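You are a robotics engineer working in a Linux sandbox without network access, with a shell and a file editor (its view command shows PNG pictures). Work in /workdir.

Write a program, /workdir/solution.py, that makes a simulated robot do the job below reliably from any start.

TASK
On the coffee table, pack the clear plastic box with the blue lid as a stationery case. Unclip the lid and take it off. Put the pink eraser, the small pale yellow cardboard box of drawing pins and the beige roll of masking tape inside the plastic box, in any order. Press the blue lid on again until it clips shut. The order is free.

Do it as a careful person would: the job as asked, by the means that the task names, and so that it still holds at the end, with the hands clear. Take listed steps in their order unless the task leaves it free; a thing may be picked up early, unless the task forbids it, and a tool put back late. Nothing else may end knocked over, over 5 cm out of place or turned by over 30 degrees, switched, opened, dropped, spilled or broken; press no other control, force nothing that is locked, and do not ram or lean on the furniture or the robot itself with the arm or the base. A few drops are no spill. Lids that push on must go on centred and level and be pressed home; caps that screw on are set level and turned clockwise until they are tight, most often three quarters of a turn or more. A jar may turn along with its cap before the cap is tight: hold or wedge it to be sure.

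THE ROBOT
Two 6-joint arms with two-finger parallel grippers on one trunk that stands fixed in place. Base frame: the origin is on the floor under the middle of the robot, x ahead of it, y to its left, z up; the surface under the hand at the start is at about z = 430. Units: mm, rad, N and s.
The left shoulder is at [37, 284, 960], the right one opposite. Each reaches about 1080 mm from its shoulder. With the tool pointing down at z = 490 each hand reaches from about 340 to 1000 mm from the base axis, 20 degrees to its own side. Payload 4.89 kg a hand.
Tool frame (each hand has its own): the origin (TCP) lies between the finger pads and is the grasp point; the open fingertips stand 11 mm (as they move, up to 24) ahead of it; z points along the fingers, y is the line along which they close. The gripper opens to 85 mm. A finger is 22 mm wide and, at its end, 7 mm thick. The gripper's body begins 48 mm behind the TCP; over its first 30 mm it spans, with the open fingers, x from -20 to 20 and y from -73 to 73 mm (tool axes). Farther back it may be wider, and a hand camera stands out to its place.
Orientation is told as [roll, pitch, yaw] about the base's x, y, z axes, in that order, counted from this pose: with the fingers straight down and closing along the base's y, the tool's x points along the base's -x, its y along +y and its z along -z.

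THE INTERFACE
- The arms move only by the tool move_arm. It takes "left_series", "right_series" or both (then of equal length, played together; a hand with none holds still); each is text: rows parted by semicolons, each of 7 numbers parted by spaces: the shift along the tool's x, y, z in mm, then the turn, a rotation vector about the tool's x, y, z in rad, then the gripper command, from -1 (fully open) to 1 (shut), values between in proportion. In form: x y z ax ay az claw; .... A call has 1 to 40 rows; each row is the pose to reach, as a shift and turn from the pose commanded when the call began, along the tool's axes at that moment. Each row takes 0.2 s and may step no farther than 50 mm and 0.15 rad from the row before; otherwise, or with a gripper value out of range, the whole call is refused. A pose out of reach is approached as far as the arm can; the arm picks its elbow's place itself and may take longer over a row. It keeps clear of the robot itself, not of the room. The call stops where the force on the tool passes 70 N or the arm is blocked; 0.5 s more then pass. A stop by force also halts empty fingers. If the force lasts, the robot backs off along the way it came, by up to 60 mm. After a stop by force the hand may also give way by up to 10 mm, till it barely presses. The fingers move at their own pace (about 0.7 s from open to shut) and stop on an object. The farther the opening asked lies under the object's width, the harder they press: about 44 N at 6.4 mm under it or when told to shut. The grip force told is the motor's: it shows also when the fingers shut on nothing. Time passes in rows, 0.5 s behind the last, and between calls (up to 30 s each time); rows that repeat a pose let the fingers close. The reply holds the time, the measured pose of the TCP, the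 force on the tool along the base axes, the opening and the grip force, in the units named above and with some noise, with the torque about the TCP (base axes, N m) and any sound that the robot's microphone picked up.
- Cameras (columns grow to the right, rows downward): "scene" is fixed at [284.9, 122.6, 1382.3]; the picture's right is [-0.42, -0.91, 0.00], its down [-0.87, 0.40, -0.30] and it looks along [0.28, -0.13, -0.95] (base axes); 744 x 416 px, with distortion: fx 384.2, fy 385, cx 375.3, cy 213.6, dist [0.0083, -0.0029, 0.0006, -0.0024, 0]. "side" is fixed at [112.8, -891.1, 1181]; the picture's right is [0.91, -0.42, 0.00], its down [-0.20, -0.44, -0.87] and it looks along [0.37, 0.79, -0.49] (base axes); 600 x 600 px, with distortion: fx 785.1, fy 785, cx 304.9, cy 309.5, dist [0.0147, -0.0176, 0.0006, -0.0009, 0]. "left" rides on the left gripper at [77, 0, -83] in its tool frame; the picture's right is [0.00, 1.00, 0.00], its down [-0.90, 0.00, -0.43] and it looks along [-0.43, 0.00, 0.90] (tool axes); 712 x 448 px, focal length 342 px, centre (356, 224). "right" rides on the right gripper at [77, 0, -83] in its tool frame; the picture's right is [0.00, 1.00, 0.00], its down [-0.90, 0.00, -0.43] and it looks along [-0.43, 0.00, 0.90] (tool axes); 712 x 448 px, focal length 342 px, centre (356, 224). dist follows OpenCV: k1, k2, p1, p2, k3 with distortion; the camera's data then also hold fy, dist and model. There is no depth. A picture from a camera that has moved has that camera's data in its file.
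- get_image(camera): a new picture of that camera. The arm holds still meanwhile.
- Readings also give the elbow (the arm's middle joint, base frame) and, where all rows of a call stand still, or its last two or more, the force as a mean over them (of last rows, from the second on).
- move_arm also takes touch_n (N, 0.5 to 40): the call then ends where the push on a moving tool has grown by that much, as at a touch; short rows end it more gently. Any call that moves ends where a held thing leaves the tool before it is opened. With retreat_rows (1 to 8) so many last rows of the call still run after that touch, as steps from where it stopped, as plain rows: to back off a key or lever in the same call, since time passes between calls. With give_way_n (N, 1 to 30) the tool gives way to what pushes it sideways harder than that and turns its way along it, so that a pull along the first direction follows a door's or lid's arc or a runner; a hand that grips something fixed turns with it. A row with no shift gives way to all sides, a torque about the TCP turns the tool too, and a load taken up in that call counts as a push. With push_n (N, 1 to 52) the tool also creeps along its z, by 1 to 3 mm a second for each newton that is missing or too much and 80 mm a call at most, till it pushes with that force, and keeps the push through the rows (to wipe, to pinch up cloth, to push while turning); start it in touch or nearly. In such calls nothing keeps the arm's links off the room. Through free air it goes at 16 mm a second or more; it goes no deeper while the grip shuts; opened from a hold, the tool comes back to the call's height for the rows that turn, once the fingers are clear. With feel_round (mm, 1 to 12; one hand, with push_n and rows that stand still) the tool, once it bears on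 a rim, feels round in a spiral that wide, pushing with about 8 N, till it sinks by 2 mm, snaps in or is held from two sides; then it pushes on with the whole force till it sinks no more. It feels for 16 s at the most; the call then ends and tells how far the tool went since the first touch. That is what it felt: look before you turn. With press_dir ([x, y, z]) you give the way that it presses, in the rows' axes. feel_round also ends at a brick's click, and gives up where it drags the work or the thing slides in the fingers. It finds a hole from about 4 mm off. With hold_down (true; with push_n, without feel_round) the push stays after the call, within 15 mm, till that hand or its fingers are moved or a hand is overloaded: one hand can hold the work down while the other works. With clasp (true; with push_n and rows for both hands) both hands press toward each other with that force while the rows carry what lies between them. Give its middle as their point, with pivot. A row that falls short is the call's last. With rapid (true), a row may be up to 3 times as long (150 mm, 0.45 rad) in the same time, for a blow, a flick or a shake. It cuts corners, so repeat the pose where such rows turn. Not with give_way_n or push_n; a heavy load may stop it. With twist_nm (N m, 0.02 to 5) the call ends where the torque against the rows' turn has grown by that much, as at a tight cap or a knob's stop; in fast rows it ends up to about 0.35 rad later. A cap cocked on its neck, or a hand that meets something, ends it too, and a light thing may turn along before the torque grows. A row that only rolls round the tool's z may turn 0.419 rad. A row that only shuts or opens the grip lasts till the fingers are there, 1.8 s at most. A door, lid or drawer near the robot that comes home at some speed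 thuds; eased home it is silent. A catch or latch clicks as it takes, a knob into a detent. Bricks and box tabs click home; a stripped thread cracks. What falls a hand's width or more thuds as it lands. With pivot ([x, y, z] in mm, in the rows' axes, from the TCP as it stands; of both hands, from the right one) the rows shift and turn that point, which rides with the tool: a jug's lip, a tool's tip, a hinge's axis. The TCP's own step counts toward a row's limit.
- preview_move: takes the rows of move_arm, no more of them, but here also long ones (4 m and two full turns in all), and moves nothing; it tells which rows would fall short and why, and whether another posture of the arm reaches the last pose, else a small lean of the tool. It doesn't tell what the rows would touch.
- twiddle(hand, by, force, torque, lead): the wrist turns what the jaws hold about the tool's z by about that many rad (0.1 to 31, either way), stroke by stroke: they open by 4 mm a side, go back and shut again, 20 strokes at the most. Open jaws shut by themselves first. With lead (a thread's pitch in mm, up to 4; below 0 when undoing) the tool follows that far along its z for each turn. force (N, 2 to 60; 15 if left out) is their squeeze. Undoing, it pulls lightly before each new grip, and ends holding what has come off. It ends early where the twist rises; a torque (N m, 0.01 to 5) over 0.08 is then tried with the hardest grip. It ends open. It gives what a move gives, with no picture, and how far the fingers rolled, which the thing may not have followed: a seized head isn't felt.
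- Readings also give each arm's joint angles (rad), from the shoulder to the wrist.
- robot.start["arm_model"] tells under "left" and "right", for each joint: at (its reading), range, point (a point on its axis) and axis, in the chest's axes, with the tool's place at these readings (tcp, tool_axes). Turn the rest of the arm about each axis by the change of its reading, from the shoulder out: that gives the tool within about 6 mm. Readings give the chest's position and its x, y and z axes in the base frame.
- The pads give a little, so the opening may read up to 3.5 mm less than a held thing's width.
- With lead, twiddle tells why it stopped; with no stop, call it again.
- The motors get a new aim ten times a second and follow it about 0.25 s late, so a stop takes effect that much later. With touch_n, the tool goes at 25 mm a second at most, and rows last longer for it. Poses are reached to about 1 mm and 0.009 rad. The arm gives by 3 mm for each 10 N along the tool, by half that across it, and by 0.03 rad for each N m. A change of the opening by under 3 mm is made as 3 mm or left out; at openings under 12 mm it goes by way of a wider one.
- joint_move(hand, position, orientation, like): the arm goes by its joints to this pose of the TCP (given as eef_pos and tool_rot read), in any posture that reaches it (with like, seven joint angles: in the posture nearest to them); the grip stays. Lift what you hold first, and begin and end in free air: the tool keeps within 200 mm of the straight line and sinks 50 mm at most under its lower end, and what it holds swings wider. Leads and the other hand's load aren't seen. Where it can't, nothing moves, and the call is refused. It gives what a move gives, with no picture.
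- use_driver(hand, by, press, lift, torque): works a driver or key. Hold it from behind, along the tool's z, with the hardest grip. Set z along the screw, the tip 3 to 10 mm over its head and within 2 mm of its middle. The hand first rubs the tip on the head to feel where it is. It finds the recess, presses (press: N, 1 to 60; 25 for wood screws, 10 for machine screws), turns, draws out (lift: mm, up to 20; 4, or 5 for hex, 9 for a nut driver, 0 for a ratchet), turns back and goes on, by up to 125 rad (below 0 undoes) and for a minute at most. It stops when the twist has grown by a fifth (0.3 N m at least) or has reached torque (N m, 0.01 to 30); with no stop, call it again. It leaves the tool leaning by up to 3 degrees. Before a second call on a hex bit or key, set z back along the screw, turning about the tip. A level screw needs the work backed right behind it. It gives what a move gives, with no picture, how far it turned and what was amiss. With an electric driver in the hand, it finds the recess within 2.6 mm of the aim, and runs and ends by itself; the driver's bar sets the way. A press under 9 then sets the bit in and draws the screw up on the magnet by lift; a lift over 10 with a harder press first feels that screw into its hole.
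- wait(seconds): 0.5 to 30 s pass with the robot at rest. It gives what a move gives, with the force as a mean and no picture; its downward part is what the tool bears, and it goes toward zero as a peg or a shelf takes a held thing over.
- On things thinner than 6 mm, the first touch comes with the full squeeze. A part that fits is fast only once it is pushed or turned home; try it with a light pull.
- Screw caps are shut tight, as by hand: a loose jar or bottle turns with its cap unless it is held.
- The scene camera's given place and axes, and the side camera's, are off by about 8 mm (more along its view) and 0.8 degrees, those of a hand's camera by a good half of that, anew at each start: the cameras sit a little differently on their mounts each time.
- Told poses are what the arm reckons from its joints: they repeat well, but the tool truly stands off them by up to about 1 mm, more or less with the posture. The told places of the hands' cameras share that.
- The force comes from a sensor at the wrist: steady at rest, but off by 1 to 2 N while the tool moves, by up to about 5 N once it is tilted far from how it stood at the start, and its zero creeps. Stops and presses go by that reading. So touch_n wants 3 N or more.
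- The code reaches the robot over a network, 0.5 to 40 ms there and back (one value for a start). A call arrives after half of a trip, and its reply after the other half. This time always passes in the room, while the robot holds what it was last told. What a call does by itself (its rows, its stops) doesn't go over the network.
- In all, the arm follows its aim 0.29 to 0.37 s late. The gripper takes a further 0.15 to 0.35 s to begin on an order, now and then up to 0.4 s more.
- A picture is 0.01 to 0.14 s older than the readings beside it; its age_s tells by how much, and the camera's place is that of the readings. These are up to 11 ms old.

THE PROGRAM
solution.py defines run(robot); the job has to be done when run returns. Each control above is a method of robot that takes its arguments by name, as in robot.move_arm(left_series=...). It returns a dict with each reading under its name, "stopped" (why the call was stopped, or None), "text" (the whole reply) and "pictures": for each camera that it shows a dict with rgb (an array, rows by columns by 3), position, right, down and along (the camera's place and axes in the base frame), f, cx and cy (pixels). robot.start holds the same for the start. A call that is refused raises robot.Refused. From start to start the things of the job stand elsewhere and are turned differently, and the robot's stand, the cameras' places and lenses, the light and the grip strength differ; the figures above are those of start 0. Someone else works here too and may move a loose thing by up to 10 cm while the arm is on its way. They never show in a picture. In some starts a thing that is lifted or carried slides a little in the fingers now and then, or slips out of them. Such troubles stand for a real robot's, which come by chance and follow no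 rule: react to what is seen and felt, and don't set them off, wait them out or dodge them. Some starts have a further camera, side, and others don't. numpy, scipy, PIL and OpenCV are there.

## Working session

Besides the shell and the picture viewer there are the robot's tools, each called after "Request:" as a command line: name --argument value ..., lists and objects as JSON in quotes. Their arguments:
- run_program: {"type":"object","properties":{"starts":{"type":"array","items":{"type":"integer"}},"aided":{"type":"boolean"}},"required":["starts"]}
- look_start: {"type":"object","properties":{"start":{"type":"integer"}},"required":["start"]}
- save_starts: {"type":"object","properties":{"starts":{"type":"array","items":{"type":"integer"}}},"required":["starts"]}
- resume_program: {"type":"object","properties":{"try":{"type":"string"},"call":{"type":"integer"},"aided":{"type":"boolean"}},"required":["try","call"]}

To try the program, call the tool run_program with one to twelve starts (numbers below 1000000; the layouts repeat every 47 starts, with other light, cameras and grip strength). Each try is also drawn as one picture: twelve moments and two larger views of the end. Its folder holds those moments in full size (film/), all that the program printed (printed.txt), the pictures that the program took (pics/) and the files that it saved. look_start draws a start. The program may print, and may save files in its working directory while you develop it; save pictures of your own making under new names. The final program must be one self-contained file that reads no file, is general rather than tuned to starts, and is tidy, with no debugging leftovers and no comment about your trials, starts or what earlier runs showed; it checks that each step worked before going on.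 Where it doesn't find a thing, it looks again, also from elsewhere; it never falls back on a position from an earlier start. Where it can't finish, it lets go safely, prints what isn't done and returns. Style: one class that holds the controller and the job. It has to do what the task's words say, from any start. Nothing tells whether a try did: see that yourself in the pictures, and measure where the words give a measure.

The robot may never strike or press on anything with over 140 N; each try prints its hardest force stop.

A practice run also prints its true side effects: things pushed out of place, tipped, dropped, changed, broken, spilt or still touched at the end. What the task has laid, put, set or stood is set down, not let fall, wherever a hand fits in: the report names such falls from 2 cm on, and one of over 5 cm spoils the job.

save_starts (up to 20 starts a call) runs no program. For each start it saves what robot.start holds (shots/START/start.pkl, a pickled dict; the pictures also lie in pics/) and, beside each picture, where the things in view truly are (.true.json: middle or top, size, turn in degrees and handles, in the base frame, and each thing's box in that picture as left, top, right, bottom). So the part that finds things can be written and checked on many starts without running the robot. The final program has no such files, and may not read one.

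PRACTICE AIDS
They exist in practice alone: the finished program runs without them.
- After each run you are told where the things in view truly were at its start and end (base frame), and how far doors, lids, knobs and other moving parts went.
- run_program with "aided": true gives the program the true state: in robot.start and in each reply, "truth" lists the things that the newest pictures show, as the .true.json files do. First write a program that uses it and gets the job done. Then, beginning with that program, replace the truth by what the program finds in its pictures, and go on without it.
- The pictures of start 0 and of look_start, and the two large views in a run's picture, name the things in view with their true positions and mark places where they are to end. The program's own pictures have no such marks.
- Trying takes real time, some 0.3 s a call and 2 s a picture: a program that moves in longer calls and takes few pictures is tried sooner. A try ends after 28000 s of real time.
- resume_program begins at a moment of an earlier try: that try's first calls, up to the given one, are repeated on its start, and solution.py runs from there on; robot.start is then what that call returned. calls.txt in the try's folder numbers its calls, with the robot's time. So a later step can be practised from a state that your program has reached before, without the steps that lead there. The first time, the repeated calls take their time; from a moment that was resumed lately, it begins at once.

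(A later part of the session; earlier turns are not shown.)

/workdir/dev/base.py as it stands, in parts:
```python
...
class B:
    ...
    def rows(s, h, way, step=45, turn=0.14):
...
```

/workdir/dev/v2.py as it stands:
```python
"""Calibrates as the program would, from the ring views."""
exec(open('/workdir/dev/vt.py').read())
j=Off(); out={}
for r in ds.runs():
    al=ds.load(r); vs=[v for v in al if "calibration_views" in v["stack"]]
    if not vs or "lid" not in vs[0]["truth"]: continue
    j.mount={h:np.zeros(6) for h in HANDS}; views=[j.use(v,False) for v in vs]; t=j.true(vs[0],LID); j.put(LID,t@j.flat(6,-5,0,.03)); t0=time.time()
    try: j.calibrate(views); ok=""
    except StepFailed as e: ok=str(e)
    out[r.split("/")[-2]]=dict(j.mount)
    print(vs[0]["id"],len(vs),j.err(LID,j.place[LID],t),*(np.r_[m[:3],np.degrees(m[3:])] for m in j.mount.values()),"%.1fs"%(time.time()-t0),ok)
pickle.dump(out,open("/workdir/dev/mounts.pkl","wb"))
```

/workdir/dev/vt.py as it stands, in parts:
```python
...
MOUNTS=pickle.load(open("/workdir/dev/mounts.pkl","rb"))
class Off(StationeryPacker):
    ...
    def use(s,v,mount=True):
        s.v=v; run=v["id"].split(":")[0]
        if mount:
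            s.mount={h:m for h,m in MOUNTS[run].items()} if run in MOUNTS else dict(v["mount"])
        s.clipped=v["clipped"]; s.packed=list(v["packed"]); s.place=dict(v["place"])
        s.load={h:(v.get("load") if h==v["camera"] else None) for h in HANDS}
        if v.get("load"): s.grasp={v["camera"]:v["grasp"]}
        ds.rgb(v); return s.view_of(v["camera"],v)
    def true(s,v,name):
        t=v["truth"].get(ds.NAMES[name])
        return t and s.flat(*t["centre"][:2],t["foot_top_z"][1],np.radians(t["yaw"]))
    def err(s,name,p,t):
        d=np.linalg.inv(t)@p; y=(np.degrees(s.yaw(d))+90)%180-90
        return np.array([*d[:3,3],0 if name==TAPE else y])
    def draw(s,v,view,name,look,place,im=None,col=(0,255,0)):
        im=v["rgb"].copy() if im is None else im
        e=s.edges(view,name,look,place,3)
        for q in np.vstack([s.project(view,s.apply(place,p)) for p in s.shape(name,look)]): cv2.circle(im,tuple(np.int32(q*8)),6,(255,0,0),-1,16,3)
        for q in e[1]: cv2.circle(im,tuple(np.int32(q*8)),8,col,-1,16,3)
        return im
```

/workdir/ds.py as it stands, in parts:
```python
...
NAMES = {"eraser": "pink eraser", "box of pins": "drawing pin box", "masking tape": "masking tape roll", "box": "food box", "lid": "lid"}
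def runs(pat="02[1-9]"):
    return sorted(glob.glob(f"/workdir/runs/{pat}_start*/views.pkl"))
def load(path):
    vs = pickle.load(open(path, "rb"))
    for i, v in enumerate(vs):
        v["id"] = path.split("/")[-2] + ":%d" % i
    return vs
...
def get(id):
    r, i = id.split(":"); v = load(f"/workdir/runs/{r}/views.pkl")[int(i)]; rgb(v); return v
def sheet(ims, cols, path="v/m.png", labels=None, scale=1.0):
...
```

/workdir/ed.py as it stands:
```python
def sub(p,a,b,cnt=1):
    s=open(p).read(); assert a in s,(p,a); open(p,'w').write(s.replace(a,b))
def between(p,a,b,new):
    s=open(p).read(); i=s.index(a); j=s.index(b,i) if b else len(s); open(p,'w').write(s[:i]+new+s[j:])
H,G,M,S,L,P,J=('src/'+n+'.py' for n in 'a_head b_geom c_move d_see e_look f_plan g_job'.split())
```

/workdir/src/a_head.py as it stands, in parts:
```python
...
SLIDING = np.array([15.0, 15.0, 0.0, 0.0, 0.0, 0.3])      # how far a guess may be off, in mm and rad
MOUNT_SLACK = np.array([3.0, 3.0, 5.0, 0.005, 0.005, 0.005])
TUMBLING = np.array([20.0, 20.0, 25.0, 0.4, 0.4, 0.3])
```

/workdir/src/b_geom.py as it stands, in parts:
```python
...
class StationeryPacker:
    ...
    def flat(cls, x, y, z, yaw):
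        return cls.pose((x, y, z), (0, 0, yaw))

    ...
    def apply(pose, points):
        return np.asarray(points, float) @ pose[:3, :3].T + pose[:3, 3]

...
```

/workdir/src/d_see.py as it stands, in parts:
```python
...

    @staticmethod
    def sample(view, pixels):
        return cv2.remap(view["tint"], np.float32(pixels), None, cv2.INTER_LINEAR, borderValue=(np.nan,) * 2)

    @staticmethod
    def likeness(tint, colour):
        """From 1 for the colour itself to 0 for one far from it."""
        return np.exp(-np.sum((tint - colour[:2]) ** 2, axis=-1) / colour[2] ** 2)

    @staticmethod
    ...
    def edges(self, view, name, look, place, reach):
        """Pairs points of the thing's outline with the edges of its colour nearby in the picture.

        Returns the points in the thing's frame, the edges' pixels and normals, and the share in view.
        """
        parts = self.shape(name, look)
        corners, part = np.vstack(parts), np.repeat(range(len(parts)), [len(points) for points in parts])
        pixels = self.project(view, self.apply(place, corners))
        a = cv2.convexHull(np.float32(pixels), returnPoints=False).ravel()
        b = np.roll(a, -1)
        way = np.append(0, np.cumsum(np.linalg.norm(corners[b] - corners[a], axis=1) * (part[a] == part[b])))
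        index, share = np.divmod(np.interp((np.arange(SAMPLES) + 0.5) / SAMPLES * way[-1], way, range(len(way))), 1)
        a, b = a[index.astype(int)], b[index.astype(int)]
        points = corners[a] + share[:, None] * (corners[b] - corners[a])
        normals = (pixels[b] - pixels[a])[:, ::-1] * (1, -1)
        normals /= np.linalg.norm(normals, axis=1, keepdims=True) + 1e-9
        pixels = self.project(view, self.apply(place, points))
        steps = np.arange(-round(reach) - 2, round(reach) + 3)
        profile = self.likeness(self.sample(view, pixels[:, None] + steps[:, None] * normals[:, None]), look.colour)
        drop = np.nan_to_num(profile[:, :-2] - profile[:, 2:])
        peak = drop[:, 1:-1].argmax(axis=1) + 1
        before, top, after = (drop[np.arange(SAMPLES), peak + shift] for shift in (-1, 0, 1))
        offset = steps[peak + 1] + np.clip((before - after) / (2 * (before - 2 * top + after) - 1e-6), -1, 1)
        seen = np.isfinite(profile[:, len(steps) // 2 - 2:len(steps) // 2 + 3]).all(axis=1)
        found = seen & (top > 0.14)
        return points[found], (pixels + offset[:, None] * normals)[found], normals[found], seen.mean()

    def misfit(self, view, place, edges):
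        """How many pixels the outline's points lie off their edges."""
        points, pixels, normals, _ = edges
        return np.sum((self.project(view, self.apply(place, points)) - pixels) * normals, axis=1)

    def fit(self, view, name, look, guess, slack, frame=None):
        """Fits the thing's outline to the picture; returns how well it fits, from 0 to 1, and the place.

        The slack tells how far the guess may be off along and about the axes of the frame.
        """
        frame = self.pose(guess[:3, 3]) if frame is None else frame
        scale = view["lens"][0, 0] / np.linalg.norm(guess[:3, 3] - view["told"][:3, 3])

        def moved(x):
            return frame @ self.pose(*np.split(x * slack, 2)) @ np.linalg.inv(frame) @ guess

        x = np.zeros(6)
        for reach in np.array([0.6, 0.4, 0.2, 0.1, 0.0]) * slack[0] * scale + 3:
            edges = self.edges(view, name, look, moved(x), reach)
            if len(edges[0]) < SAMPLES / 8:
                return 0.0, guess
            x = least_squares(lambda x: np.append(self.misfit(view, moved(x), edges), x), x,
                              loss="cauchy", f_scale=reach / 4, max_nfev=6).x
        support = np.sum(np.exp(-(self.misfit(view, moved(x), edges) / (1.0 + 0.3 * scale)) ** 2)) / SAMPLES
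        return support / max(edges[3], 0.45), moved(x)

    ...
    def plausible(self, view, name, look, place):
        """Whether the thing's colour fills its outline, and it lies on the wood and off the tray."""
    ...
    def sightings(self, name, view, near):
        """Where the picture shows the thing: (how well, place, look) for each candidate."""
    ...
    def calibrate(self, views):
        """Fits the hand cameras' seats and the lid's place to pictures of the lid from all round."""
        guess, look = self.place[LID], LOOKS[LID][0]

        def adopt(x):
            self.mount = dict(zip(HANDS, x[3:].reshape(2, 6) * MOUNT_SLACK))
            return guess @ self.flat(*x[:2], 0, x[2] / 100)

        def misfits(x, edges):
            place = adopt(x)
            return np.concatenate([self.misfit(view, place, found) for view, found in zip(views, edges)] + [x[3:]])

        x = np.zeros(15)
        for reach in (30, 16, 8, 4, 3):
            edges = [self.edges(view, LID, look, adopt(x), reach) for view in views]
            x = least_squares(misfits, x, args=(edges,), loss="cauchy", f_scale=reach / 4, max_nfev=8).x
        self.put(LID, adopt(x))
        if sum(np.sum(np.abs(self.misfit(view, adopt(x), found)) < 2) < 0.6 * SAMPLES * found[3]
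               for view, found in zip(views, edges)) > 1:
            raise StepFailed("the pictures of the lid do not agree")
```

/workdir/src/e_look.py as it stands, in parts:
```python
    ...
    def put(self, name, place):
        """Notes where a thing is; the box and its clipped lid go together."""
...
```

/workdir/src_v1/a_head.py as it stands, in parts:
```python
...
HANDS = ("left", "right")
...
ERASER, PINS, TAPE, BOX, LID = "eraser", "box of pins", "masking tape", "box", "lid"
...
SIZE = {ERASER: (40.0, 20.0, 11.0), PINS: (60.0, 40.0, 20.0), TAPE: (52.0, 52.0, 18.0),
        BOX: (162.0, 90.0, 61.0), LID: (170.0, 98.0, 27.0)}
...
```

```bash
cd /workdir && python - <<'EOF'
from ed import *
between(S,'        steps = np.arange(-round(reach) - 2','    def misfit','''        steps = np.arange(-round(reach) - 2, round(reach) + 3)
        unlike = self.unlikeness(self.sample(view, pixels[:, None] + steps[:, None] * normals[:, None]), look.colour)
        inner, outer = unlike[:, :-4], unlike[:, 4:]
        weight = np.exp(-inner ** 2) if look.top_only else (inner < 1.4) * (1 - np.exp(-outer ** 2))
        rise = np.nan_to_num(unlike[:, 2:] - unlike[:, :-2])
        strength = np.nan_to_num(rise[:, 1:-1] * weight)
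        peak = strength.argmax(axis=1) + 1
        before, top, after = (rise[np.arange(SAMPLES), peak + shift] for shift in (-1, 0, 1))
        offset = steps[peak + 1] + np.clip((after - before) / np.maximum(4 * top - 2 * (before + after), 1e-6), -1, 1)
        seen = np.isfinite(unlike[:, len(steps) // 2 - 2:len(steps) // 2 + 3]).all(axis=1)
        found = seen & (strength.max(axis=1) > 0.17)
        return points[found], (pixels + offset[:, None] * normals)[found], normals[found], seen.mean()

''')
between(S,'    @staticmethod\n    def likeness','    @staticmethod\n    def grid','''    @staticmethod
    def unlikeness(tint, colour):
        """How far the tints lie from the colour, in its tolerances."""
        return np.linalg.norm(tint - colour[:2], axis=-1) / colour[2]

    def likeness(self, tint, colour):
        return np.exp(-self.unlikeness(tint, colour) ** 2)

''')
sub(H,'MOUNT_SLACK = np.array([3.0, 3.0, 5.0, 0.005, 0.005, 0.005])','MOUNT_SLACK = np.array([1.0, 1.0, 2.0, 0.0015, 0.0015, 0.0015])')
EOF
python dev/v2.py; sed -i 's/if "calibration_views" in v\["stack"\]/if "survey" in v["stack"] and v["time"]>6 and v["camera"] in HANDS/' dev/v2.py; echo; python dev/v2.py
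```

```text
021_start1:5 6 [-0.3  0.1  0.   0.1] [ -0.3 -10.3  -1.5  -0.9  -0.   -0. ] [ 1.8  2.  -4.1 -0.8 -0.  -0. ] 0.2s 
021_start29:5 6 [0.1 0.6 0.  0.1] [-2.2 -0.  -3.9 -0.4 -0.  -0. ] [ 1.  -2.1 -0.5 -0.  -0.  -0.4] 0.1s 
021_start34:5 6 [0.3 0.8 0.  0.1] [-1.5 -1.2 13.9 -0.5  0.   0. ] [-4.   1.   4.2 -0.7  0.6 -0. ] 0.2s 
021_start46:5 6 [-1.1  0.1  0.   0.7] [ 4.  -3.2 -1.  -0.2 -0.1 -0. ] [ 4.6 -0.2  3.5 -0.6  0.1 -1. ] 0.2s 
021_start5:5 6 [0.4 0.7 0.  0.2] [ 5.5 -5.8  0.9 -1.5  0.  -1.1] [ 0.6 -7.6 -9.2 -1.8  0.   0. ] 0.2s 
021_start8:5 6 [0.2 0.1 0.  0.2] [-0.2 -9.2  1.4 -0.8 -0.1 -0. ] [-1.9 -5.9 -2.3 -0.9  0.   0. ] 0.2s 
022_start1:5 6 [-0.3  0.3  0.   0.1] [-0.2 -6.5 -1.  -0.  -0.  -0. ] [ 1.8  1.4 -4.1 -0.9  0.   0. ] 0.2s 
022_start2:5 6 [0.  0.3 0.  0.5] [-3.5 -3.8 10.5 -0.   0.   0. ] [-0.  -1.4 -3.2 -0.   0.  -1.1] 0.2s 
022_start30:5 6 [0.6 0.2 0.  0.1] [ 0.2 -0.8 -0.7 -1.1 -0.  -0. ] [ -0.1 -12.2   2.3  -2.2  -0.   -0.4] 0.2s 
022_start33:5 6 [-0.  -0.5  0.   0.5] [-1.6  2.1  9.  -0.   0.   0.5] [-5.6 -2.6  1.9 -0.7 -0.   0. ] 0.2s 
022_start36:5 3 [-0.6  0.8  0.  -0.1] [-0.  0. -0. -0.  0.  0.] [-4.2 -3.3 -6.4 -1.1 -0.  -0. ] 0.1s 
022_start37:5 6 [ 0.4  0.2  0.  -0.6] [ 3.3 -3.7 -5.5  0.  -0.  -0. ] [ 0.6 -1.9  0.9  0.   0.   1. ] 0.2s 
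022_start41:5 6 [ 0.1 -0.1  0.   0.1] [ 1.2  4.9  5.2 -0.8  0.   0.3] [ 2.6  3.  -3.8 -0.5 -0.  -0. ] 0.2s 
022_start50:5 6 [ 0.3 -0.4  0.  -0.4] [-3.4  0.4 -3.9 -0.  -0.   0.6] [-0.1 -4.6 11.3 -1.2  0.  -0. ] 0.2s 
022_start76:5 6 [0.6 0.3 0.  0.2] [ 1.  -1.7 -2.3 -0.   0.   0.4] [-3.7  0.4 -3.3 -0.5 -0.  -0. ] 0.2s 
022_start9:5 6 [1.  0.3 0.  0.1] [-3.5 -6.8  3.9 -0.9  0.  -0. ] [ 0.5  0.   5.7 -0.3 -0.   0. ] 0.2s 
023_start0:5 6 [-0.5  0.   0.   0.3] [ 1.   2.4 -4.8 -0.   0.   0. ] [ -5.4 -12.1  -6.6  -1.9   0.   -0.4] 0.2s 
023_start1:5 6 [-0.1  0.2  0.   0.1] [-0.2 -6.4 -1.1 -0.  -0.  -0. ] [ 1.7  4.8 -3.6 -0.1  0.   0. ] 0.2s 
023_start12:5 6 [-0.5  0.5  0.  -0.4] [-0.1 -0.3  3.4 -0.5  0.   0. ] [-1.7 -0.4 -5.7 -0.6  0.  -0. ] 0.1s 
023_start33:5 6 [ 0.1 -0.6  0.   0.6] [-1.4  2.1  8.9 -0.   0.   0.5] [-5.6 -3.2  1.9 -0.9 -0.  -0. ] 0.2s 
023_start36:5 4 [-0.7  0.7  0.  -0.1] [-0.1  2.7  9.4 -0.   0.7 -0. ] [-4.3 -3.1 -6.4 -1.  -0.   0. ] 0.1s 
023_start37:5 6 [ 0.4  0.2  0.  -0.6] [ 3.2 -3.7 -5.5  0.  -0.  -0. ] [ 0.7 -1.9  0.9 -0.   0.   1. ] 0.2s 
023_start46:5 6 [-1.1  0.2  0.   0.7] [ 3.7 -4.8 -1.3 -0.6 -0.1 -0. ] [ 5.   0.1  3.8 -0.6  0.  -1.1] 0.2s 
023_start7:5 6 [-0.9  1.   0.   0.1] [ 0.4 -1.2 -3.   0.   0.   0. ] [ 2.6 -3.3 -3.1 -0.9  0.  -0. ] 0.2s 
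023_start9:5 6 [1.  0.5 0.  0.1] [-3.4 -6.7  3.9 -0.9  0.  -0. ] [ 0.4 -0.2  5.9 -0.3 -0.   0. ] 0.2s 

021_start1:5 13 [-0.2  0.1  0.   0. ] [-3.  -5.5 -0.7  0.2  0.6  0.3] [ 2.7  4.6 -3.6 -0.1 -0.2  0. ] 0.2s 
021_start29:5 13 [0.1 0.5 0.  0.2] [-2.1  0.4 -3.7 -0.3 -0.  -0.1] [ 1.1 -2.1 -0.5 -0.  -0.  -0.5] 0.3s 
021_start34:5 13 [ 0.3  0.8  0.  -0. ] [-2.9 -0.7 14.  -0.4  0.3  0.3] [-4.1  3.1  4.7 -0.2  0.5  0.1] 0.3s 
021_start46:5 13 [-1.1  0.1  0.   0. ] [ 5.3 -2.2 -0.9 -0.  -0.6  0.6] [ 4.2 -0.2  3.5 -0.6  0.  -0.3] 0.2s 
021_start5:5 13 [ 0.5  0.8  0.  -0.1] [ 4.2 -0.2  1.5 -0.2  0.3 -0.9] [-0.8 -3.6 -8.6 -0.8  0.3  0.4] 0.3s 
021_start8:5 13 [0.2 0.1 0.  0.1] [-0.4 -5.5  2.   0.1 -0.   0.1] [-2.3 -4.8 -2.  -0.7  0.1  0.2] 0.2s 
022_start1:5 13 [-0.2  0.3  0.  -0. ] [-2.7 -6.  -0.8  0.1  0.6  0.3] [ 1.8  4.3 -3.7 -0.2 -0.1  0.1] 0.3s 
022_start2:5 13 [0.2 0.4 0.  0.2] [-1.5 -2.1 10.7  0.4 -0.5  0. ] [-1.5 -2.9 -2.8 -0.3  0.3 -0.5] 0.3s 
022_start30:5 13 [0.8 0.3 0.  0.1] [ 1.   1.8 -0.1 -0.4 -0.2 -0. ] [  0.  -12.9   2.1  -2.3  -0.   -0.4] 0.3s 
022_start33:5 13 [-0.  -0.5  0.  -0.1] [-2.1  0.3  8.7 -0.5  0.   1.1] [-4.9 -2.9  2.1 -0.8 -0.3  0.6] 0.3s 
022_start36:5 3 [-0.6  0.8  0.  -0.1] [-0.  0. -0. -0.  0.  0.] [-4.2 -3.3 -6.4 -1.1 -0.  -0. ] 0.1s 
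022_start37:5 13 [0.4 0.1 0.  0.2] [ 2.4 -2.  -5.1  0.4  0.4 -0.8] [ 1.7 -1.7  1.3  0.1 -0.1  0.3] 0.3s 
022_start41:5 13 [ 0.1 -0.2  0.   0. ] [ 1.8  6.6  5.7 -0.3 -0.2  0.3] [ 3.2  3.9 -3.6 -0.3 -0.1  0. ] 0.3s 
022_start50:5 13 [ 0.4 -0.4  0.   0.2] [-4.8  1.4 -3.5  0.2  0.5  0. ] [ 0.3 -1.6 12.4 -0.5  0.  -0.4] 0.3s 
022_start76:5 13 [0.6 0.3 0.  0.1] [ 0.7 -2.  -2.4 -0.1  0.   0.5] [-3.7  0.4 -3.3 -0.5 -0.   0. ] 0.3s 
022_start9:5 13 [ 1.1  0.4  0.  -0. ] [-5.5 -2.5  4.6  0.2  0.5  0.3] [ 1.2 -0.3  5.6 -0.3 -0.2  0.1] 0.3s 
023_start0:5 13 [-0.6  0.1  0.   0.3] [ 2.1  3.1 -4.6  0.2 -0.2  0. ] [-5.2 -6.1 -5.3 -0.5 -0.  -0.2] 0.3s 
023_start1:5 13 [-0.1  0.3  0.  -0. ] [-2.6 -5.7 -0.8  0.2  0.6  0.3] [ 3.   4.4 -3.8 -0.1 -0.3 -0. ] 0.3s 
023_start12:5 13 [-0.5  0.5  0.   0. ] [-0.6  1.1  3.7 -0.1  0.2 -0.3] [-1.3 -0.5 -5.8 -0.6  0.  -0.4] 0.3s 
023_start33:5 13 [ 0.1 -0.6  0.  -0. ] [-2.   0.   8.5 -0.6 -0.   1.1] [-4.8 -2.2  2.2 -0.6 -0.3  0.5] 0.3s 
023_start36:5 11 [-0.6  0.7  0.  -0. ] [-0.   2.7  9.4  0.   0.7 -0. ] [-4.3 -1.1 -5.8 -0.5  0.  -0.1] 0.2s 
023_start37:5 13 [0.4 0.1 0.  0.2] [ 2.4 -1.8 -5.2  0.5  0.4 -0.8] [ 1.9 -2.1  1.3 -0.  -0.1  0.2] 0.3s 
023_start46:5 13 [-1.1  0.2  0.   0.1] [ 5.  -2.2 -1.1 -0.  -0.5  0.5] [ 4.4  0.1  3.7 -0.6 -0.  -0.4] 0.3s 
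023_start7:5 13 [-0.8  1.   0.   0.1] [-0.2  1.4 -2.6  0.7  0.2 -0. ] [ 1.2 -1.1 -2.4 -0.4  0.3  0.2] 0.3s 
023_start9:5 13 [ 1.1  0.5  0.  -0.1] [-5.8 -2.3  4.5  0.2  0.5  0.3] [ 1.  -0.2  6.  -0.3 -0.2  0.1] 0.3s 
```

```bash
cd /workdir && python - <<'EOF'
from ed import *
sub(S,'''    def fit(self, view''','''    @staticmethod
    def solve(misfits, x, tolerance):
        """Least squares in which far-off edges count little; x counts in units of its slack."""
        def residuals(x):
            off = misfits(x) / tolerance
            return np.append(tolerance * np.sign(off) * np.sqrt(np.log1p(off ** 2)), x)
        return least_squares(residuals, x, max_nfev=8).x

    def fit(self, view''')
sub(S,'''            x = least_squares(lambda x: np.append(self.misfit(view, moved(x), edges), x), x,
                              loss="cauchy", f_scale=reach / 4, max_nfev=6).x
''','''            x = self.solve(lambda x: self.misfit(view, moved(x), edges), x, reach / 3)
''')
between(S,'        def adopt(x):','        self.put(LID, adopt(x))','''        def adopt(x):
            self.mount = dict(zip(HANDS, x[3:].reshape(2, 6) * MOUNT_SLACK))
            return guess @ self.flat(*x[:2] * SLIDING[:2], 0, x[2] * SLIDING[5])

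        def misfits(x):
            place = adopt(x)
            return np.concatenate([self.misfit(view, place, found) for view, found in zip(views, edges)])

        x = np.zeros(15)
        for reach in (30, 16, 8, 4, 3):
            edges = [self.edges(view, LID, look, adopt(x), reach) for view in views]
            x = self.solve(misfits, x, reach / 3)
''')
EOF
python dev/v2.py
cat > dev/v3.py <<'EOF'
"""Scores locate on all logged hand views; prints misses, false finds and errors."""
exec(open('/workdir/dev/vt.py').read())
import collections
j=Off(); rows=[]
part=int(sys.argv[1]); pat=sys.argv[2] if len(sys.argv)>2 else "02[1-9]"
for r in ds.runs(pat)[part::2]:
    al=ds.load(r)
    box=j.true(al[0],BOX)
    if box is None or r.split("/")[-2] not in MOUNTS and not al[-1]["mount"]["left"].any(): continue
    if box[:3,0]@(1,1,0)<0: box=box@j.flat(0,0,0,np.pi)
    j.tray=j.apply(box,(48,-420,0))[:2]
    for v in al:
        if v["camera"] not in HANDS or v["time"]<1 or v["load"]: continue
        view=j.use(v); j.lost=set()
        for n in (BOX,LID):
            if j.true(v,n) is not None: j.place[n]=j.true(v,n)
        for n in SIZE:
            if n==BOX and j.clipped: continue
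            t=j.true(v,n); vis=0
            if t is not None: vis=j.edges(view,n,LOOKS[n][0],t,3)[3]
            t0=time.time(); found=sorted(j.sightings(n,view,None),key=lambda e:-e[0]); dt=time.time()-t0
            rows.append(dict(id=v["id"],name=n,vis=vis,stack=v["stack"],dt=dt,packed=n in j.packed,true=t,tilt=v["truth"].get(ds.NAMES[n],{}).get("tilt"),lidz=j.place[LID][2,3] if LID in j.place else 0,
                dist=None if t is None else np.linalg.norm(t[:3,3]-v["told"][:3,3]),found=[(s,None if t is None else j.err(n,p,t),p,LOOKS[n].index(l)) for s,p,l in found]))
        v.pop("rgb")
pickle.dump(rows,open(f"/workdir/dev/rows{part}.pkl","wb"))
EOF
export OMP_NUM_THREADS=1 OPENBLAS_NUM_THREADS=1; (time python dev/v3.py 0) 2>&1 | tail -4 & (python dev/v3.py 1) ; wait
```

```text
021_start1:5 13 [-0.2  0.2  0.   0. ] [-2.  -5.5 -0.4  0.3  0.4  0.2] [ 2.4  4.5 -3.4 -0.1 -0.2  0. ] 0.3s 
021_start29:5 13 [0.2 0.5 0.  0.1] [-2.1  0.9 -3.7 -0.2 -0.  -0. ] [ 0.6 -1.9 -0.6  0.   0.  -0.1] 0.3s 
021_start34:5 13 [ 0.3  0.8  0.  -0. ] [-2.7 -0.1 14.  -0.2  0.3  0.2] [-3.4  3.2  4.7 -0.2  0.4  0.1] 0.3s 
021_start46:5 13 [-1.1  0.1  0.  -0. ] [ 4.8 -1.9 -1.   0.1 -0.4  0.6] [ 3.5  1.7  3.7 -0.1  0.1 -0.1] 0.3s 
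021_start5:5 13 [ 0.5  0.8  0.  -0.1] [ 4.   0.1  1.6 -0.1  0.2 -0.4] [ 0.2 -0.7 -8.1 -0.2  0.1  0.2] 0.3s the pictures of the lid do not agree
021_start8:5 13 [0.3 0.1 0.  0.1] [-0.4 -5.3  1.9  0.1 -0.   0.1] [-1.8 -2.8 -1.7 -0.2  0.   0.1] 0.3s 
022_start1:5 13 [-0.1  0.3  0.   0. ] [-1.9 -5.8 -0.6  0.2  0.4  0.2] [ 1.8  4.3 -3.5 -0.2 -0.1  0.1] 0.3s 
022_start2:5 13 [0.2 0.3 0.  0.3] [-3.  -2.6 10.4  0.2 -0.1  0.1] [-1.4 -2.  -2.6 -0.1  0.2 -0.4] 0.3s 
022_start30:5 13 [0.7 0.  0.  0.1] [ 0.7  2.3 -0.4 -0.3 -0.1 -0. ] [-0.8 -2.8  3.8  0.  -0.  -0. ] 0.3s 
022_start33:5 13 [-0.  -0.5  0.   0.4] [-1.   1.9  8.8 -0.1 -0.1  0.3] [-4.  -0.5  2.4 -0.2 -0.5  0.1] 0.3s the pictures of the lid do not agree
022_start36:5 3 [-0.6  0.7  0.  -0.1] [-0. -0.  0.  0. -0. -0.] [-3.7  0.7 -5.7 -0.1 -0.1 -0. ] 0.1s 
022_start37:5 13 [ 0.4  0.1  0.  -0. ] [ 2.7 -2.4 -5.1  0.3  0.2 -0.4] [ 1.7 -1.6  1.2  0.1 -0.1  0.3] 0.3s 
022_start41:5 13 [ 0.1 -0.2  0.   0.1] [ 1.9  6.7  5.7 -0.3 -0.2  0.3] [ 2.8  4.4 -3.4 -0.2 -0.1  0.1] 0.3s 
022_start50:5 13 [ 0.5 -0.4  0.   0. ] [-3.6  0.3 -3.5 -0.   0.2  0.1] [ 0.  -0.4 12.4 -0.2  0.  -0.3] 0.3s 
022_start76:5 13 [0.6 0.3 0.  0.2] [ 0.9 -1.9 -2.4 -0.1  0.   0.4] [-3.3  2.1 -3.  -0.1 -0.1 -0. ] 0.3s 
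022_start9:5 13 [ 1.1  0.4  0.  -0.1] [-4.8 -2.5  4.5  0.2  0.3  0.3] [ 0.7  0.7  5.9 -0.1 -0.1  0.1] 0.3s 
023_start0:5 13 [-0.5  0.1  0.   0.3] [ 1.   2.7 -4.7  0.1 -0.   0.1] [-4.8 -4.  -5.  -0.1 -0.1 -0.2] 0.3s 
023_start1:5 13 [-0.1  0.2  0.   0. ] [-1.8 -5.6 -0.6  0.2  0.4  0.2] [ 2.6  4.4 -3.5 -0.1 -0.2 -0. ] 0.3s 
023_start12:5 13 [-0.5  0.5  0.  -0.1] [-0.6  1.3  3.7 -0.1  0.2 -0.2] [-1.6  1.6 -5.3 -0.1  0.  -0.1] 0.3s 
023_start33:5 13 [ 0.1 -0.6  0.   0.4] [-0.8  1.9  8.7 -0.1 -0.1  0.3] [-4.1 -0.3  2.4 -0.2 -0.4  0.2] 0.3s the pictures of the lid do not agree
023_start36:5 11 [-0.6  0.7  0.  -0. ] [ 2.1  2.9  9.3  0.1  0.2 -0.1] [-4.   0.2 -5.5 -0.2 -0.  -0.1] 0.3s 
023_start37:5 13 [0.4 0.1 0.  0. ] [ 2.7 -2.3 -5.1  0.4  0.2 -0.5] [ 1.8 -2.   1.2 -0.  -0.1  0.2] 0.3s 
023_start46:5 13 [-1.   0.2  0.  -0. ] [ 4.6 -1.9 -1.1  0.1 -0.4  0.5] [ 3.6  1.9  4.  -0.1  0.1 -0.1] 0.3s 
023_start7:5 13 [-0.8  1.   0.   0.1] [ 0.1 -0.1 -2.6  0.3  0.1  0. ] [ 1.7  0.  -2.2 -0.1  0.2  0.1] 0.3s 
023_start9:5 13 [ 1.1  0.5  0.  -0.1] [-5.1 -2.3  4.5  0.2  0.4  0.3] [ 0.7  0.7  6.  -0.1 -0.1  0.1] 0.3s 
Still running in the background as job /tmp/bash_jobs.1000/20435bd9ed1f (pid 5628).
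```

```bash
cd /workdir && cat > dev/v4.py <<'EOF'
import pickle,numpy as np,collections
np.set_printoptions(precision=2,suppress=True,linewidth=200)
rows=sum((pickle.load(open(f"/workdir/dev/rows{k}.pkl","rb")) for k in (0,1)),[])
for n in sorted({r["name"] for r in rows}):
    R=[r for r in rows if r["name"]==n]; print("==",n,len(R),"time %.2f"%np.mean([r["dt"] for r in R]))
    hit=lambda e: e is not None and np.hypot(e[0],e[1])<12 and abs(e[2])<8 and abs(e[3])<15
    for packed in (False,True):
        V=[r for r in R if r["vis"]>0.85 and r["packed"]==packed and not r["tilt"] and r["dist"]<480 and not(packed and r["lidz"]>480)]
        if not V: continue
        sc=np.array([max([f[0] for f in r["found"] if hit(f[1])],default=0) for r in V])
        E=np.array([r["found"][0][1] for r in V if r["found"] and hit(r["found"][0][1]) and r["dist"]<260])
        print(" packed" if packed else " free",len(V),"true score pct",np.percentile(sc,[0,1,5,25,50]),"near err50/95/max",np.percentile(np.hypot(E[:,0],E[:,1]),[50,95,100]),"yaw",np.percentile(abs(E[:,3]),[50,95,100]))
        print("   low:",[(V[i]["id"],round(sc[i],2)) for i in np.argsort(sc)[:7]])
    F=sorted([(round(f[0],2),r["id"],f[3],round(r["vis"],1),None if f[1] is None else int(np.hypot(*f[1][:2]))) for r in R for f in r["found"][:1] if not hit(f[1])],key=lambda e:-e[0])
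    print(" false",[sum(f[0]>t for f in F) for t in (.3,.4,.5,.6)],F[:10])
EOF
python dev/v4.py
```

```text
== box 376 time 0.07
 free 98 true score pct [0.   0.   0.   0.71 0.87] near err50/95/max [1.31 2.39 2.47] yaw [0.2  0.62 0.99]
   low: [('021_start46:48', np.float64(0.0)), ('021_start8:43', np.float64(0.0)), ('021_start46:43', np.float64(0.0)), ('022_start30:46', np.float64(0.0)), ('022_start76:44', np.float64(0.0)), ('021_start29:51', np.float64(0.0)), ('023_start36:43', np.float64(0.0))]
 false [np.int64(13), np.int64(6), np.int64(1), np.int64(0)] [(np.float64(0.53), '021_start5:40', 0, np.float64(0.4), 62), (np.float64(0.5), '023_start7:41', 0, np.float64(0.3), 46), (np.float64(0.5), '023_start7:45', 0, np.float64(0.3), 63), (np.float64(0.47), '023_start36:34', 0, np.float64(0.7), 48), (np.float64(0.45), '023_start9:36', 0, np.float64(0.4), 206), (np.float64(0.41), '022_start41:34', 0, np.float64(0.0), 480), (np.float64(0.35), '023_start46:56', 0, np.float64(0.0), 846), (np.float64(0.34), '021_start46:43', 0, np.float64(0.9), 48), (np.float64(0.34), '023_start46:32', 0, np.float64(0.0), 844), (np.float64(0.34), '023_start46:64', 0, np.float64(0.0), 845)]
== box of pins 844 time 0.51
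 free 248 true score pct [0.   0.5  0.55 0.67 0.84] near err50/95/max [1.13 2.09 3.12] yaw [0.25 0.51 0.85]
   low: [('021_start5:20', np.float64(0.0)), ('021_start5:21', np.float64(0.0)), ('023_start1:23', np.float64(0.5)), ('023_start0:12', np.float64(0.51)), ('023_start1:8', np.float64(0.52)), ('022_start1:8', np.float64(0.53)), ('021_start1:8', np.float64(0.54))]
 packed 45 true score pct [0. 0. 0. 0. 0.] near err50/95/max [2.21 2.68 2.73] yaw [2.04 3.56 3.73]
   low: [('021_start34:38', np.float64(0.0)), ('021_start34:40', np.float64(0.0)), ('021_start34:41', np.float64(0.0)), ('021_start46:42', np.float64(0.0)), ('021_start46:43', np.float64(0.0)), ('021_start8:37', np.float64(0.0)), ('021_start8:38', np.float64(0.0))]
 false [np.int64(340), np.int64(222), np.int64(86), np.int64(33)] [(np.float64(0.97), '022_start30:35', 0, np.float64(0.8), 15), (np.float64(0.9), '021_start29:40', 0, np.float64(0.6), 31), (np.float64(0.78), '023_start9:26', 0, np.float64(0.4), 14), (np.float64(0.75), '021_start5:21', 0, np.float64(1.0), 92), (np.float64(0.72), '021_start34:12', 0, np.float64(0.0), 590), (np.float64(0.68), '021_start1:12', 0, np.float64(1.0), 514), (np.float64(0.68), '022_start30:20', 0, np.float64(0.0), 144), (np.float64(0.67), '022_start50:37', 0, np.float64(0.9), 350), (np.float64(0.66), '021_start46:22', 0, np.float64(0.0), 466), (np.float64(0.65), '021_start34:39', 0, np.float64(0.0), 396)]
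== eraser 844 time 0.36
 free 257 true score pct [0.   0.   0.   0.74 0.83] near err50/95/max [0.76 2.38 4.88] yaw [0.35 0.76 0.98]
   low: [('021_start5:9', np.float64(0.0)), ('021_start5:29', np.float64(0.0)), ('023_start1:23', np.float64(0.0)), ('021_start29:13', np.float64(0.0)), ('022_start76:13', np.float64(0.0)), ('022_start76:20', np.float64(0.0)), ('022_start76:27', np.float64(0.0))]
 packed 83 true score pct [0.   0.   0.38 0.49 0.66] near err50/95/max [0.84 3.43 6.18] yaw [0.65 1.4  3.23]
   low: [('023_start33:40', np.float64(0.0)), ('022_start50:37', np.float64(0.0)), ('023_start36:39', np.float64(0.26)), ('022_start37:39', np.float64(0.36)), ('022_start37:37', np.float64(0.38)), ('023_start0:40', np.float64(0.42)), ('023_start0:44', np.float64(0.42))]
 false [np.int64(40), np.int64(21), np.int64(11), np.int64(4)] [(np.float64(0.77), '022_start33:29', 0, np.float64(0.5), 14), (np.float64(0.69), '023_start33:29', 0, np.float64(1.0), 14), (np.float64(0.66), '022_start1:16', 0, np.float64(0.5), 14), (np.float64(0.65), '021_start1:16', 0, np.float64(0.5), 14), (np.float64(0.59), '022_start37:39', 0, np.float64(0.9), 32), (np.float64(0.56), '023_start0:37', 1, np.float64(0.4), 12), (np.float64(0.56), '022_start2:10', 0, np.float64(0.5), 15), (np.float64(0.55), '022_start50:16', 0, np.float64(0.0), 694), (np.float64(0.54), '023_start36:5', 0, np.float64(0.5), 12), (np.float64(0.51), '022_start36:5', 0, np.float64(0.5), 13)]
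== lid 844 time 0.10
 free 288 true score pct [0. 0. 0. 0. 0.] near err50/95/max [0.92 1.39 1.47] yaw [0.45 0.55 0.57]
   low: [('022_start2:5', np.float64(0.0)), ('022_start2:41', np.float64(0.0)), ('022_start2:37', np.float64(0.0)), ('022_start2:36', np.float64(0.0)), ('022_start2:18', np.float64(0.0)), ('022_start2:10', np.float64(0.0)), ('022_start2:9', np.float64(0.0))]
 false [np.int64(52), np.int64(12), np.int64(2), np.int64(0)] [(np.float64(0.55), '022_start2:33', 0, np.float64(0.2), 289), (np.float64(0.52), '023_start33:30', 0, np.float64(0.2), 154), (np.float64(0.48), '023_start36:30', 0, np.float64(0.0), 364), (np.float64(0.46), '021_start29:42', 0, np.float64(0.3), 400), (np.float64(0.45), '021_start29:41', 0, np.float64(0.3), 403), (np.float64(0.43), '023_start0:39', 0, np.float64(0.8), 470), (np.float64(0.42), '023_start36:44', 0, np.float64(0.7), 11), (np.float64(0.42), '023_start7:5', 0, np.float64(1.0), 206), (np.float64(0.41), '022_start30:47', 0, np.float64(0.7), 10), (np.float64(0.41), '022_start41:44', 0, np.float64(0.7), 11)]
== masking tape 844 time 0.26
 free 227 true score pct [0.   0.45 0.53 0.62 0.72] near err50/95/max [0.93 2.03 8.17] yaw [0. 0. 0.]
   low: [('023_start9:27', np.float64(0.0)), ('022_start9:11', np.float64(0.44)), ('023_start9:11', np.float64(0.44)), ('022_start33:17', np.float64(0.47)), ('023_start33:17', np.float64(0.47)), ('023_start9:28', np.float64(0.48)), ('023_start33:20', np.float64(0.49))]
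 packed 102 true score pct [0.33 0.39 0.45 0.57 0.74] near err50/95/max [0.91 1.78 2.23] yaw [0. 0. 0.]
   low: [('022_start37:39', np.float64(0.33)), ('023_start33:28', np.float64(0.39)), ('022_start33:28', np.float64(0.39)), ('023_start36:38', np.float64(0.43)), ('022_start76:36', np.float64(0.44)), ('022_start30:31', np.float64(0.45)), ('023_start37:37', np.float64(0.46))]
 false [np.int64(33), np.int64(25), np.int64(18), np.int64(8)] [(np.float64(0.85), '021_start8:5', 0, np.float64(0.1), 32), (np.float64(0.72), '022_start2:12', 0, np.float64(0.4), 26), (np.float64(0.71), '021_start1:10', 0, np.float64(0.4), 16), (np.float64(0.69), '022_start1:10', 0, np.float64(0.4), 16), (np.float64(0.68), '023_start1:10', 0, np.float64(0.4), 16), (np.float64(0.64), '023_start0:19', 0, np.float64(0.2), 31), (np.float64(0.61), '023_start36:5', 0, np.float64(0.5), 22), (np.float64(0.61), '023_start1:32', 1, np.float64(0.0), 59), (np.float64(0.6), '022_start36:5', 0, np.float64(0.5), 22), (np.float64(0.6), '023_start9:27', 0, np.float64(0.9), 18)]
```

```bash
cd /workdir && python - <<'EOF'
from ed import *
sub(H,'MOUNT_SLACK = np.array([1.0, 1.0, 2.0, 0.0015, 0.0015, 0.0015])','MOUNT_SLACK = np.array([1.5, 1.5, 3.0, 0.003, 0.003, 0.003])')
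EOF
python dev/v2.py > /dev/null
cat > dev/v5.py <<'EOF'
"""Shows the best sighting: args id/name[/near]"""
exec(open('/workdir/dev/vt.py').read())
j=Off(); ims=[]; lab=[]
K={"e":ERASER,"p":PINS,"t":TAPE,"b":BOX,"l":LID}
for a in sys.argv[2:]:
    id,n,*near=a.split("/"); n=K[n]
    al=ds.load(f"/workdir/runs/{id.split(':')[0]}/views.pkl"); v=al[int(id.split(':')[1])]
    box=j.true(al[0],BOX)
    if box[:3,0]@(1,1,0)<0: box=box@j.flat(0,0,0,np.pi)
    j.tray=j.apply(box,(48,-420,0))[:2]
    view=j.use(v); j.lost=set()
    for m in (BOX,LID):
        if j.true(v,m) is not None: j.place[m]=j.true(v,m)
    t=j.true(v,n); im=v["rgb"].copy()
    found=sorted(j.sightings(n,view,j.place[n][:3,3] if near else None),key=lambda e:-e[0])
    if t is not None:
        sc,p=j.fit(view,n,LOOKS[n][0],t,SLIDING); print(a,"from truth %.2f"%sc,j.err(n,p,t),j.plausible(view,n,LOOKS[n][0],p),[(round(float(f[0]),2),LOOKS[n].index(f[2])) for f in found]); j.draw(v,view,n,LOOKS[n][0],p,im,(0,255,255))
    if found: j.draw(v,view,n,found[0][2],found[0][1],im)
    ims.append(im); lab.append(a+" %.2f"%(found[0][0] if found else 0))
ds.sheet(ims,3,labels=lab,scale=float(sys.argv[1]))
EOF
python dev/v5.py 0.8 022_start2:5/l 021_start5:21/p 021_start34:12/p 021_start1:12/p 022_start30:20/p 021_start34:38/p 021_start5:9/e 022_start76:13/e 022_start9:11/t 023_start33:17/t 021_start46:48/b 021_start8:43/b
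```

```text
022_start2:5/l from truth 0.90 [-0.3  0.5  0.   0. ] False []
021_start5:21/p from truth 0.37 [-1.6  0.   0.  -0.9] True [(0.76, 0)]
021_start34:12/p from truth 0.00 [0. 0. 0. 0.] False [(0.72, 0), (0.31, 0), (0.3, 0)]
021_start1:12/p from truth 0.58 [ 0.8 -0.8  0.  -0.2] True [(0.69, 0), (0.58, 0), (0.44, 0)]
022_start30:20/p from truth 0.00 [-0.  0.  0.  0.] False [(0.69, 0), (0.47, 0), (0.3, 0)]
021_start34:38/p from truth 0.58 [-0.2 -1.6  0.  -1.9] True [(0.29, 0)]
021_start5:9/e from truth 0.70 [-0.5 -0.7  0.  -0.7] False [(0.36, 1), (0.31, 0)]
022_start76:13/e from truth 0.55 [ 0.6 -0.   0.   0.8] True [(0.26, 0), (0.23, 1), (0.22, 1), (0.19, 1), (0.17, 0)]
022_start9:11/t from truth 0.43 [ 0.9 -0.5  0.   0. ] True [(0.43, 0), (0.28, 1), (0.17, 1), (0.13, 1)]
023_start33:17/t from truth 0.49 [-0.1  0.5  0.   0. ] True [(0.48, 0), (0.14, 1)]
021_start46:48/b from truth 0.37 [ 8.1  6.2  0.  -0.1] False [(0.0, 0), (0.0, 0)]
021_start8:43/b from truth 0.36 [ 8.5 -5.5  0.   0.2] False [(0.0, 0), (0.0, 0), (0.0, 0)]
```

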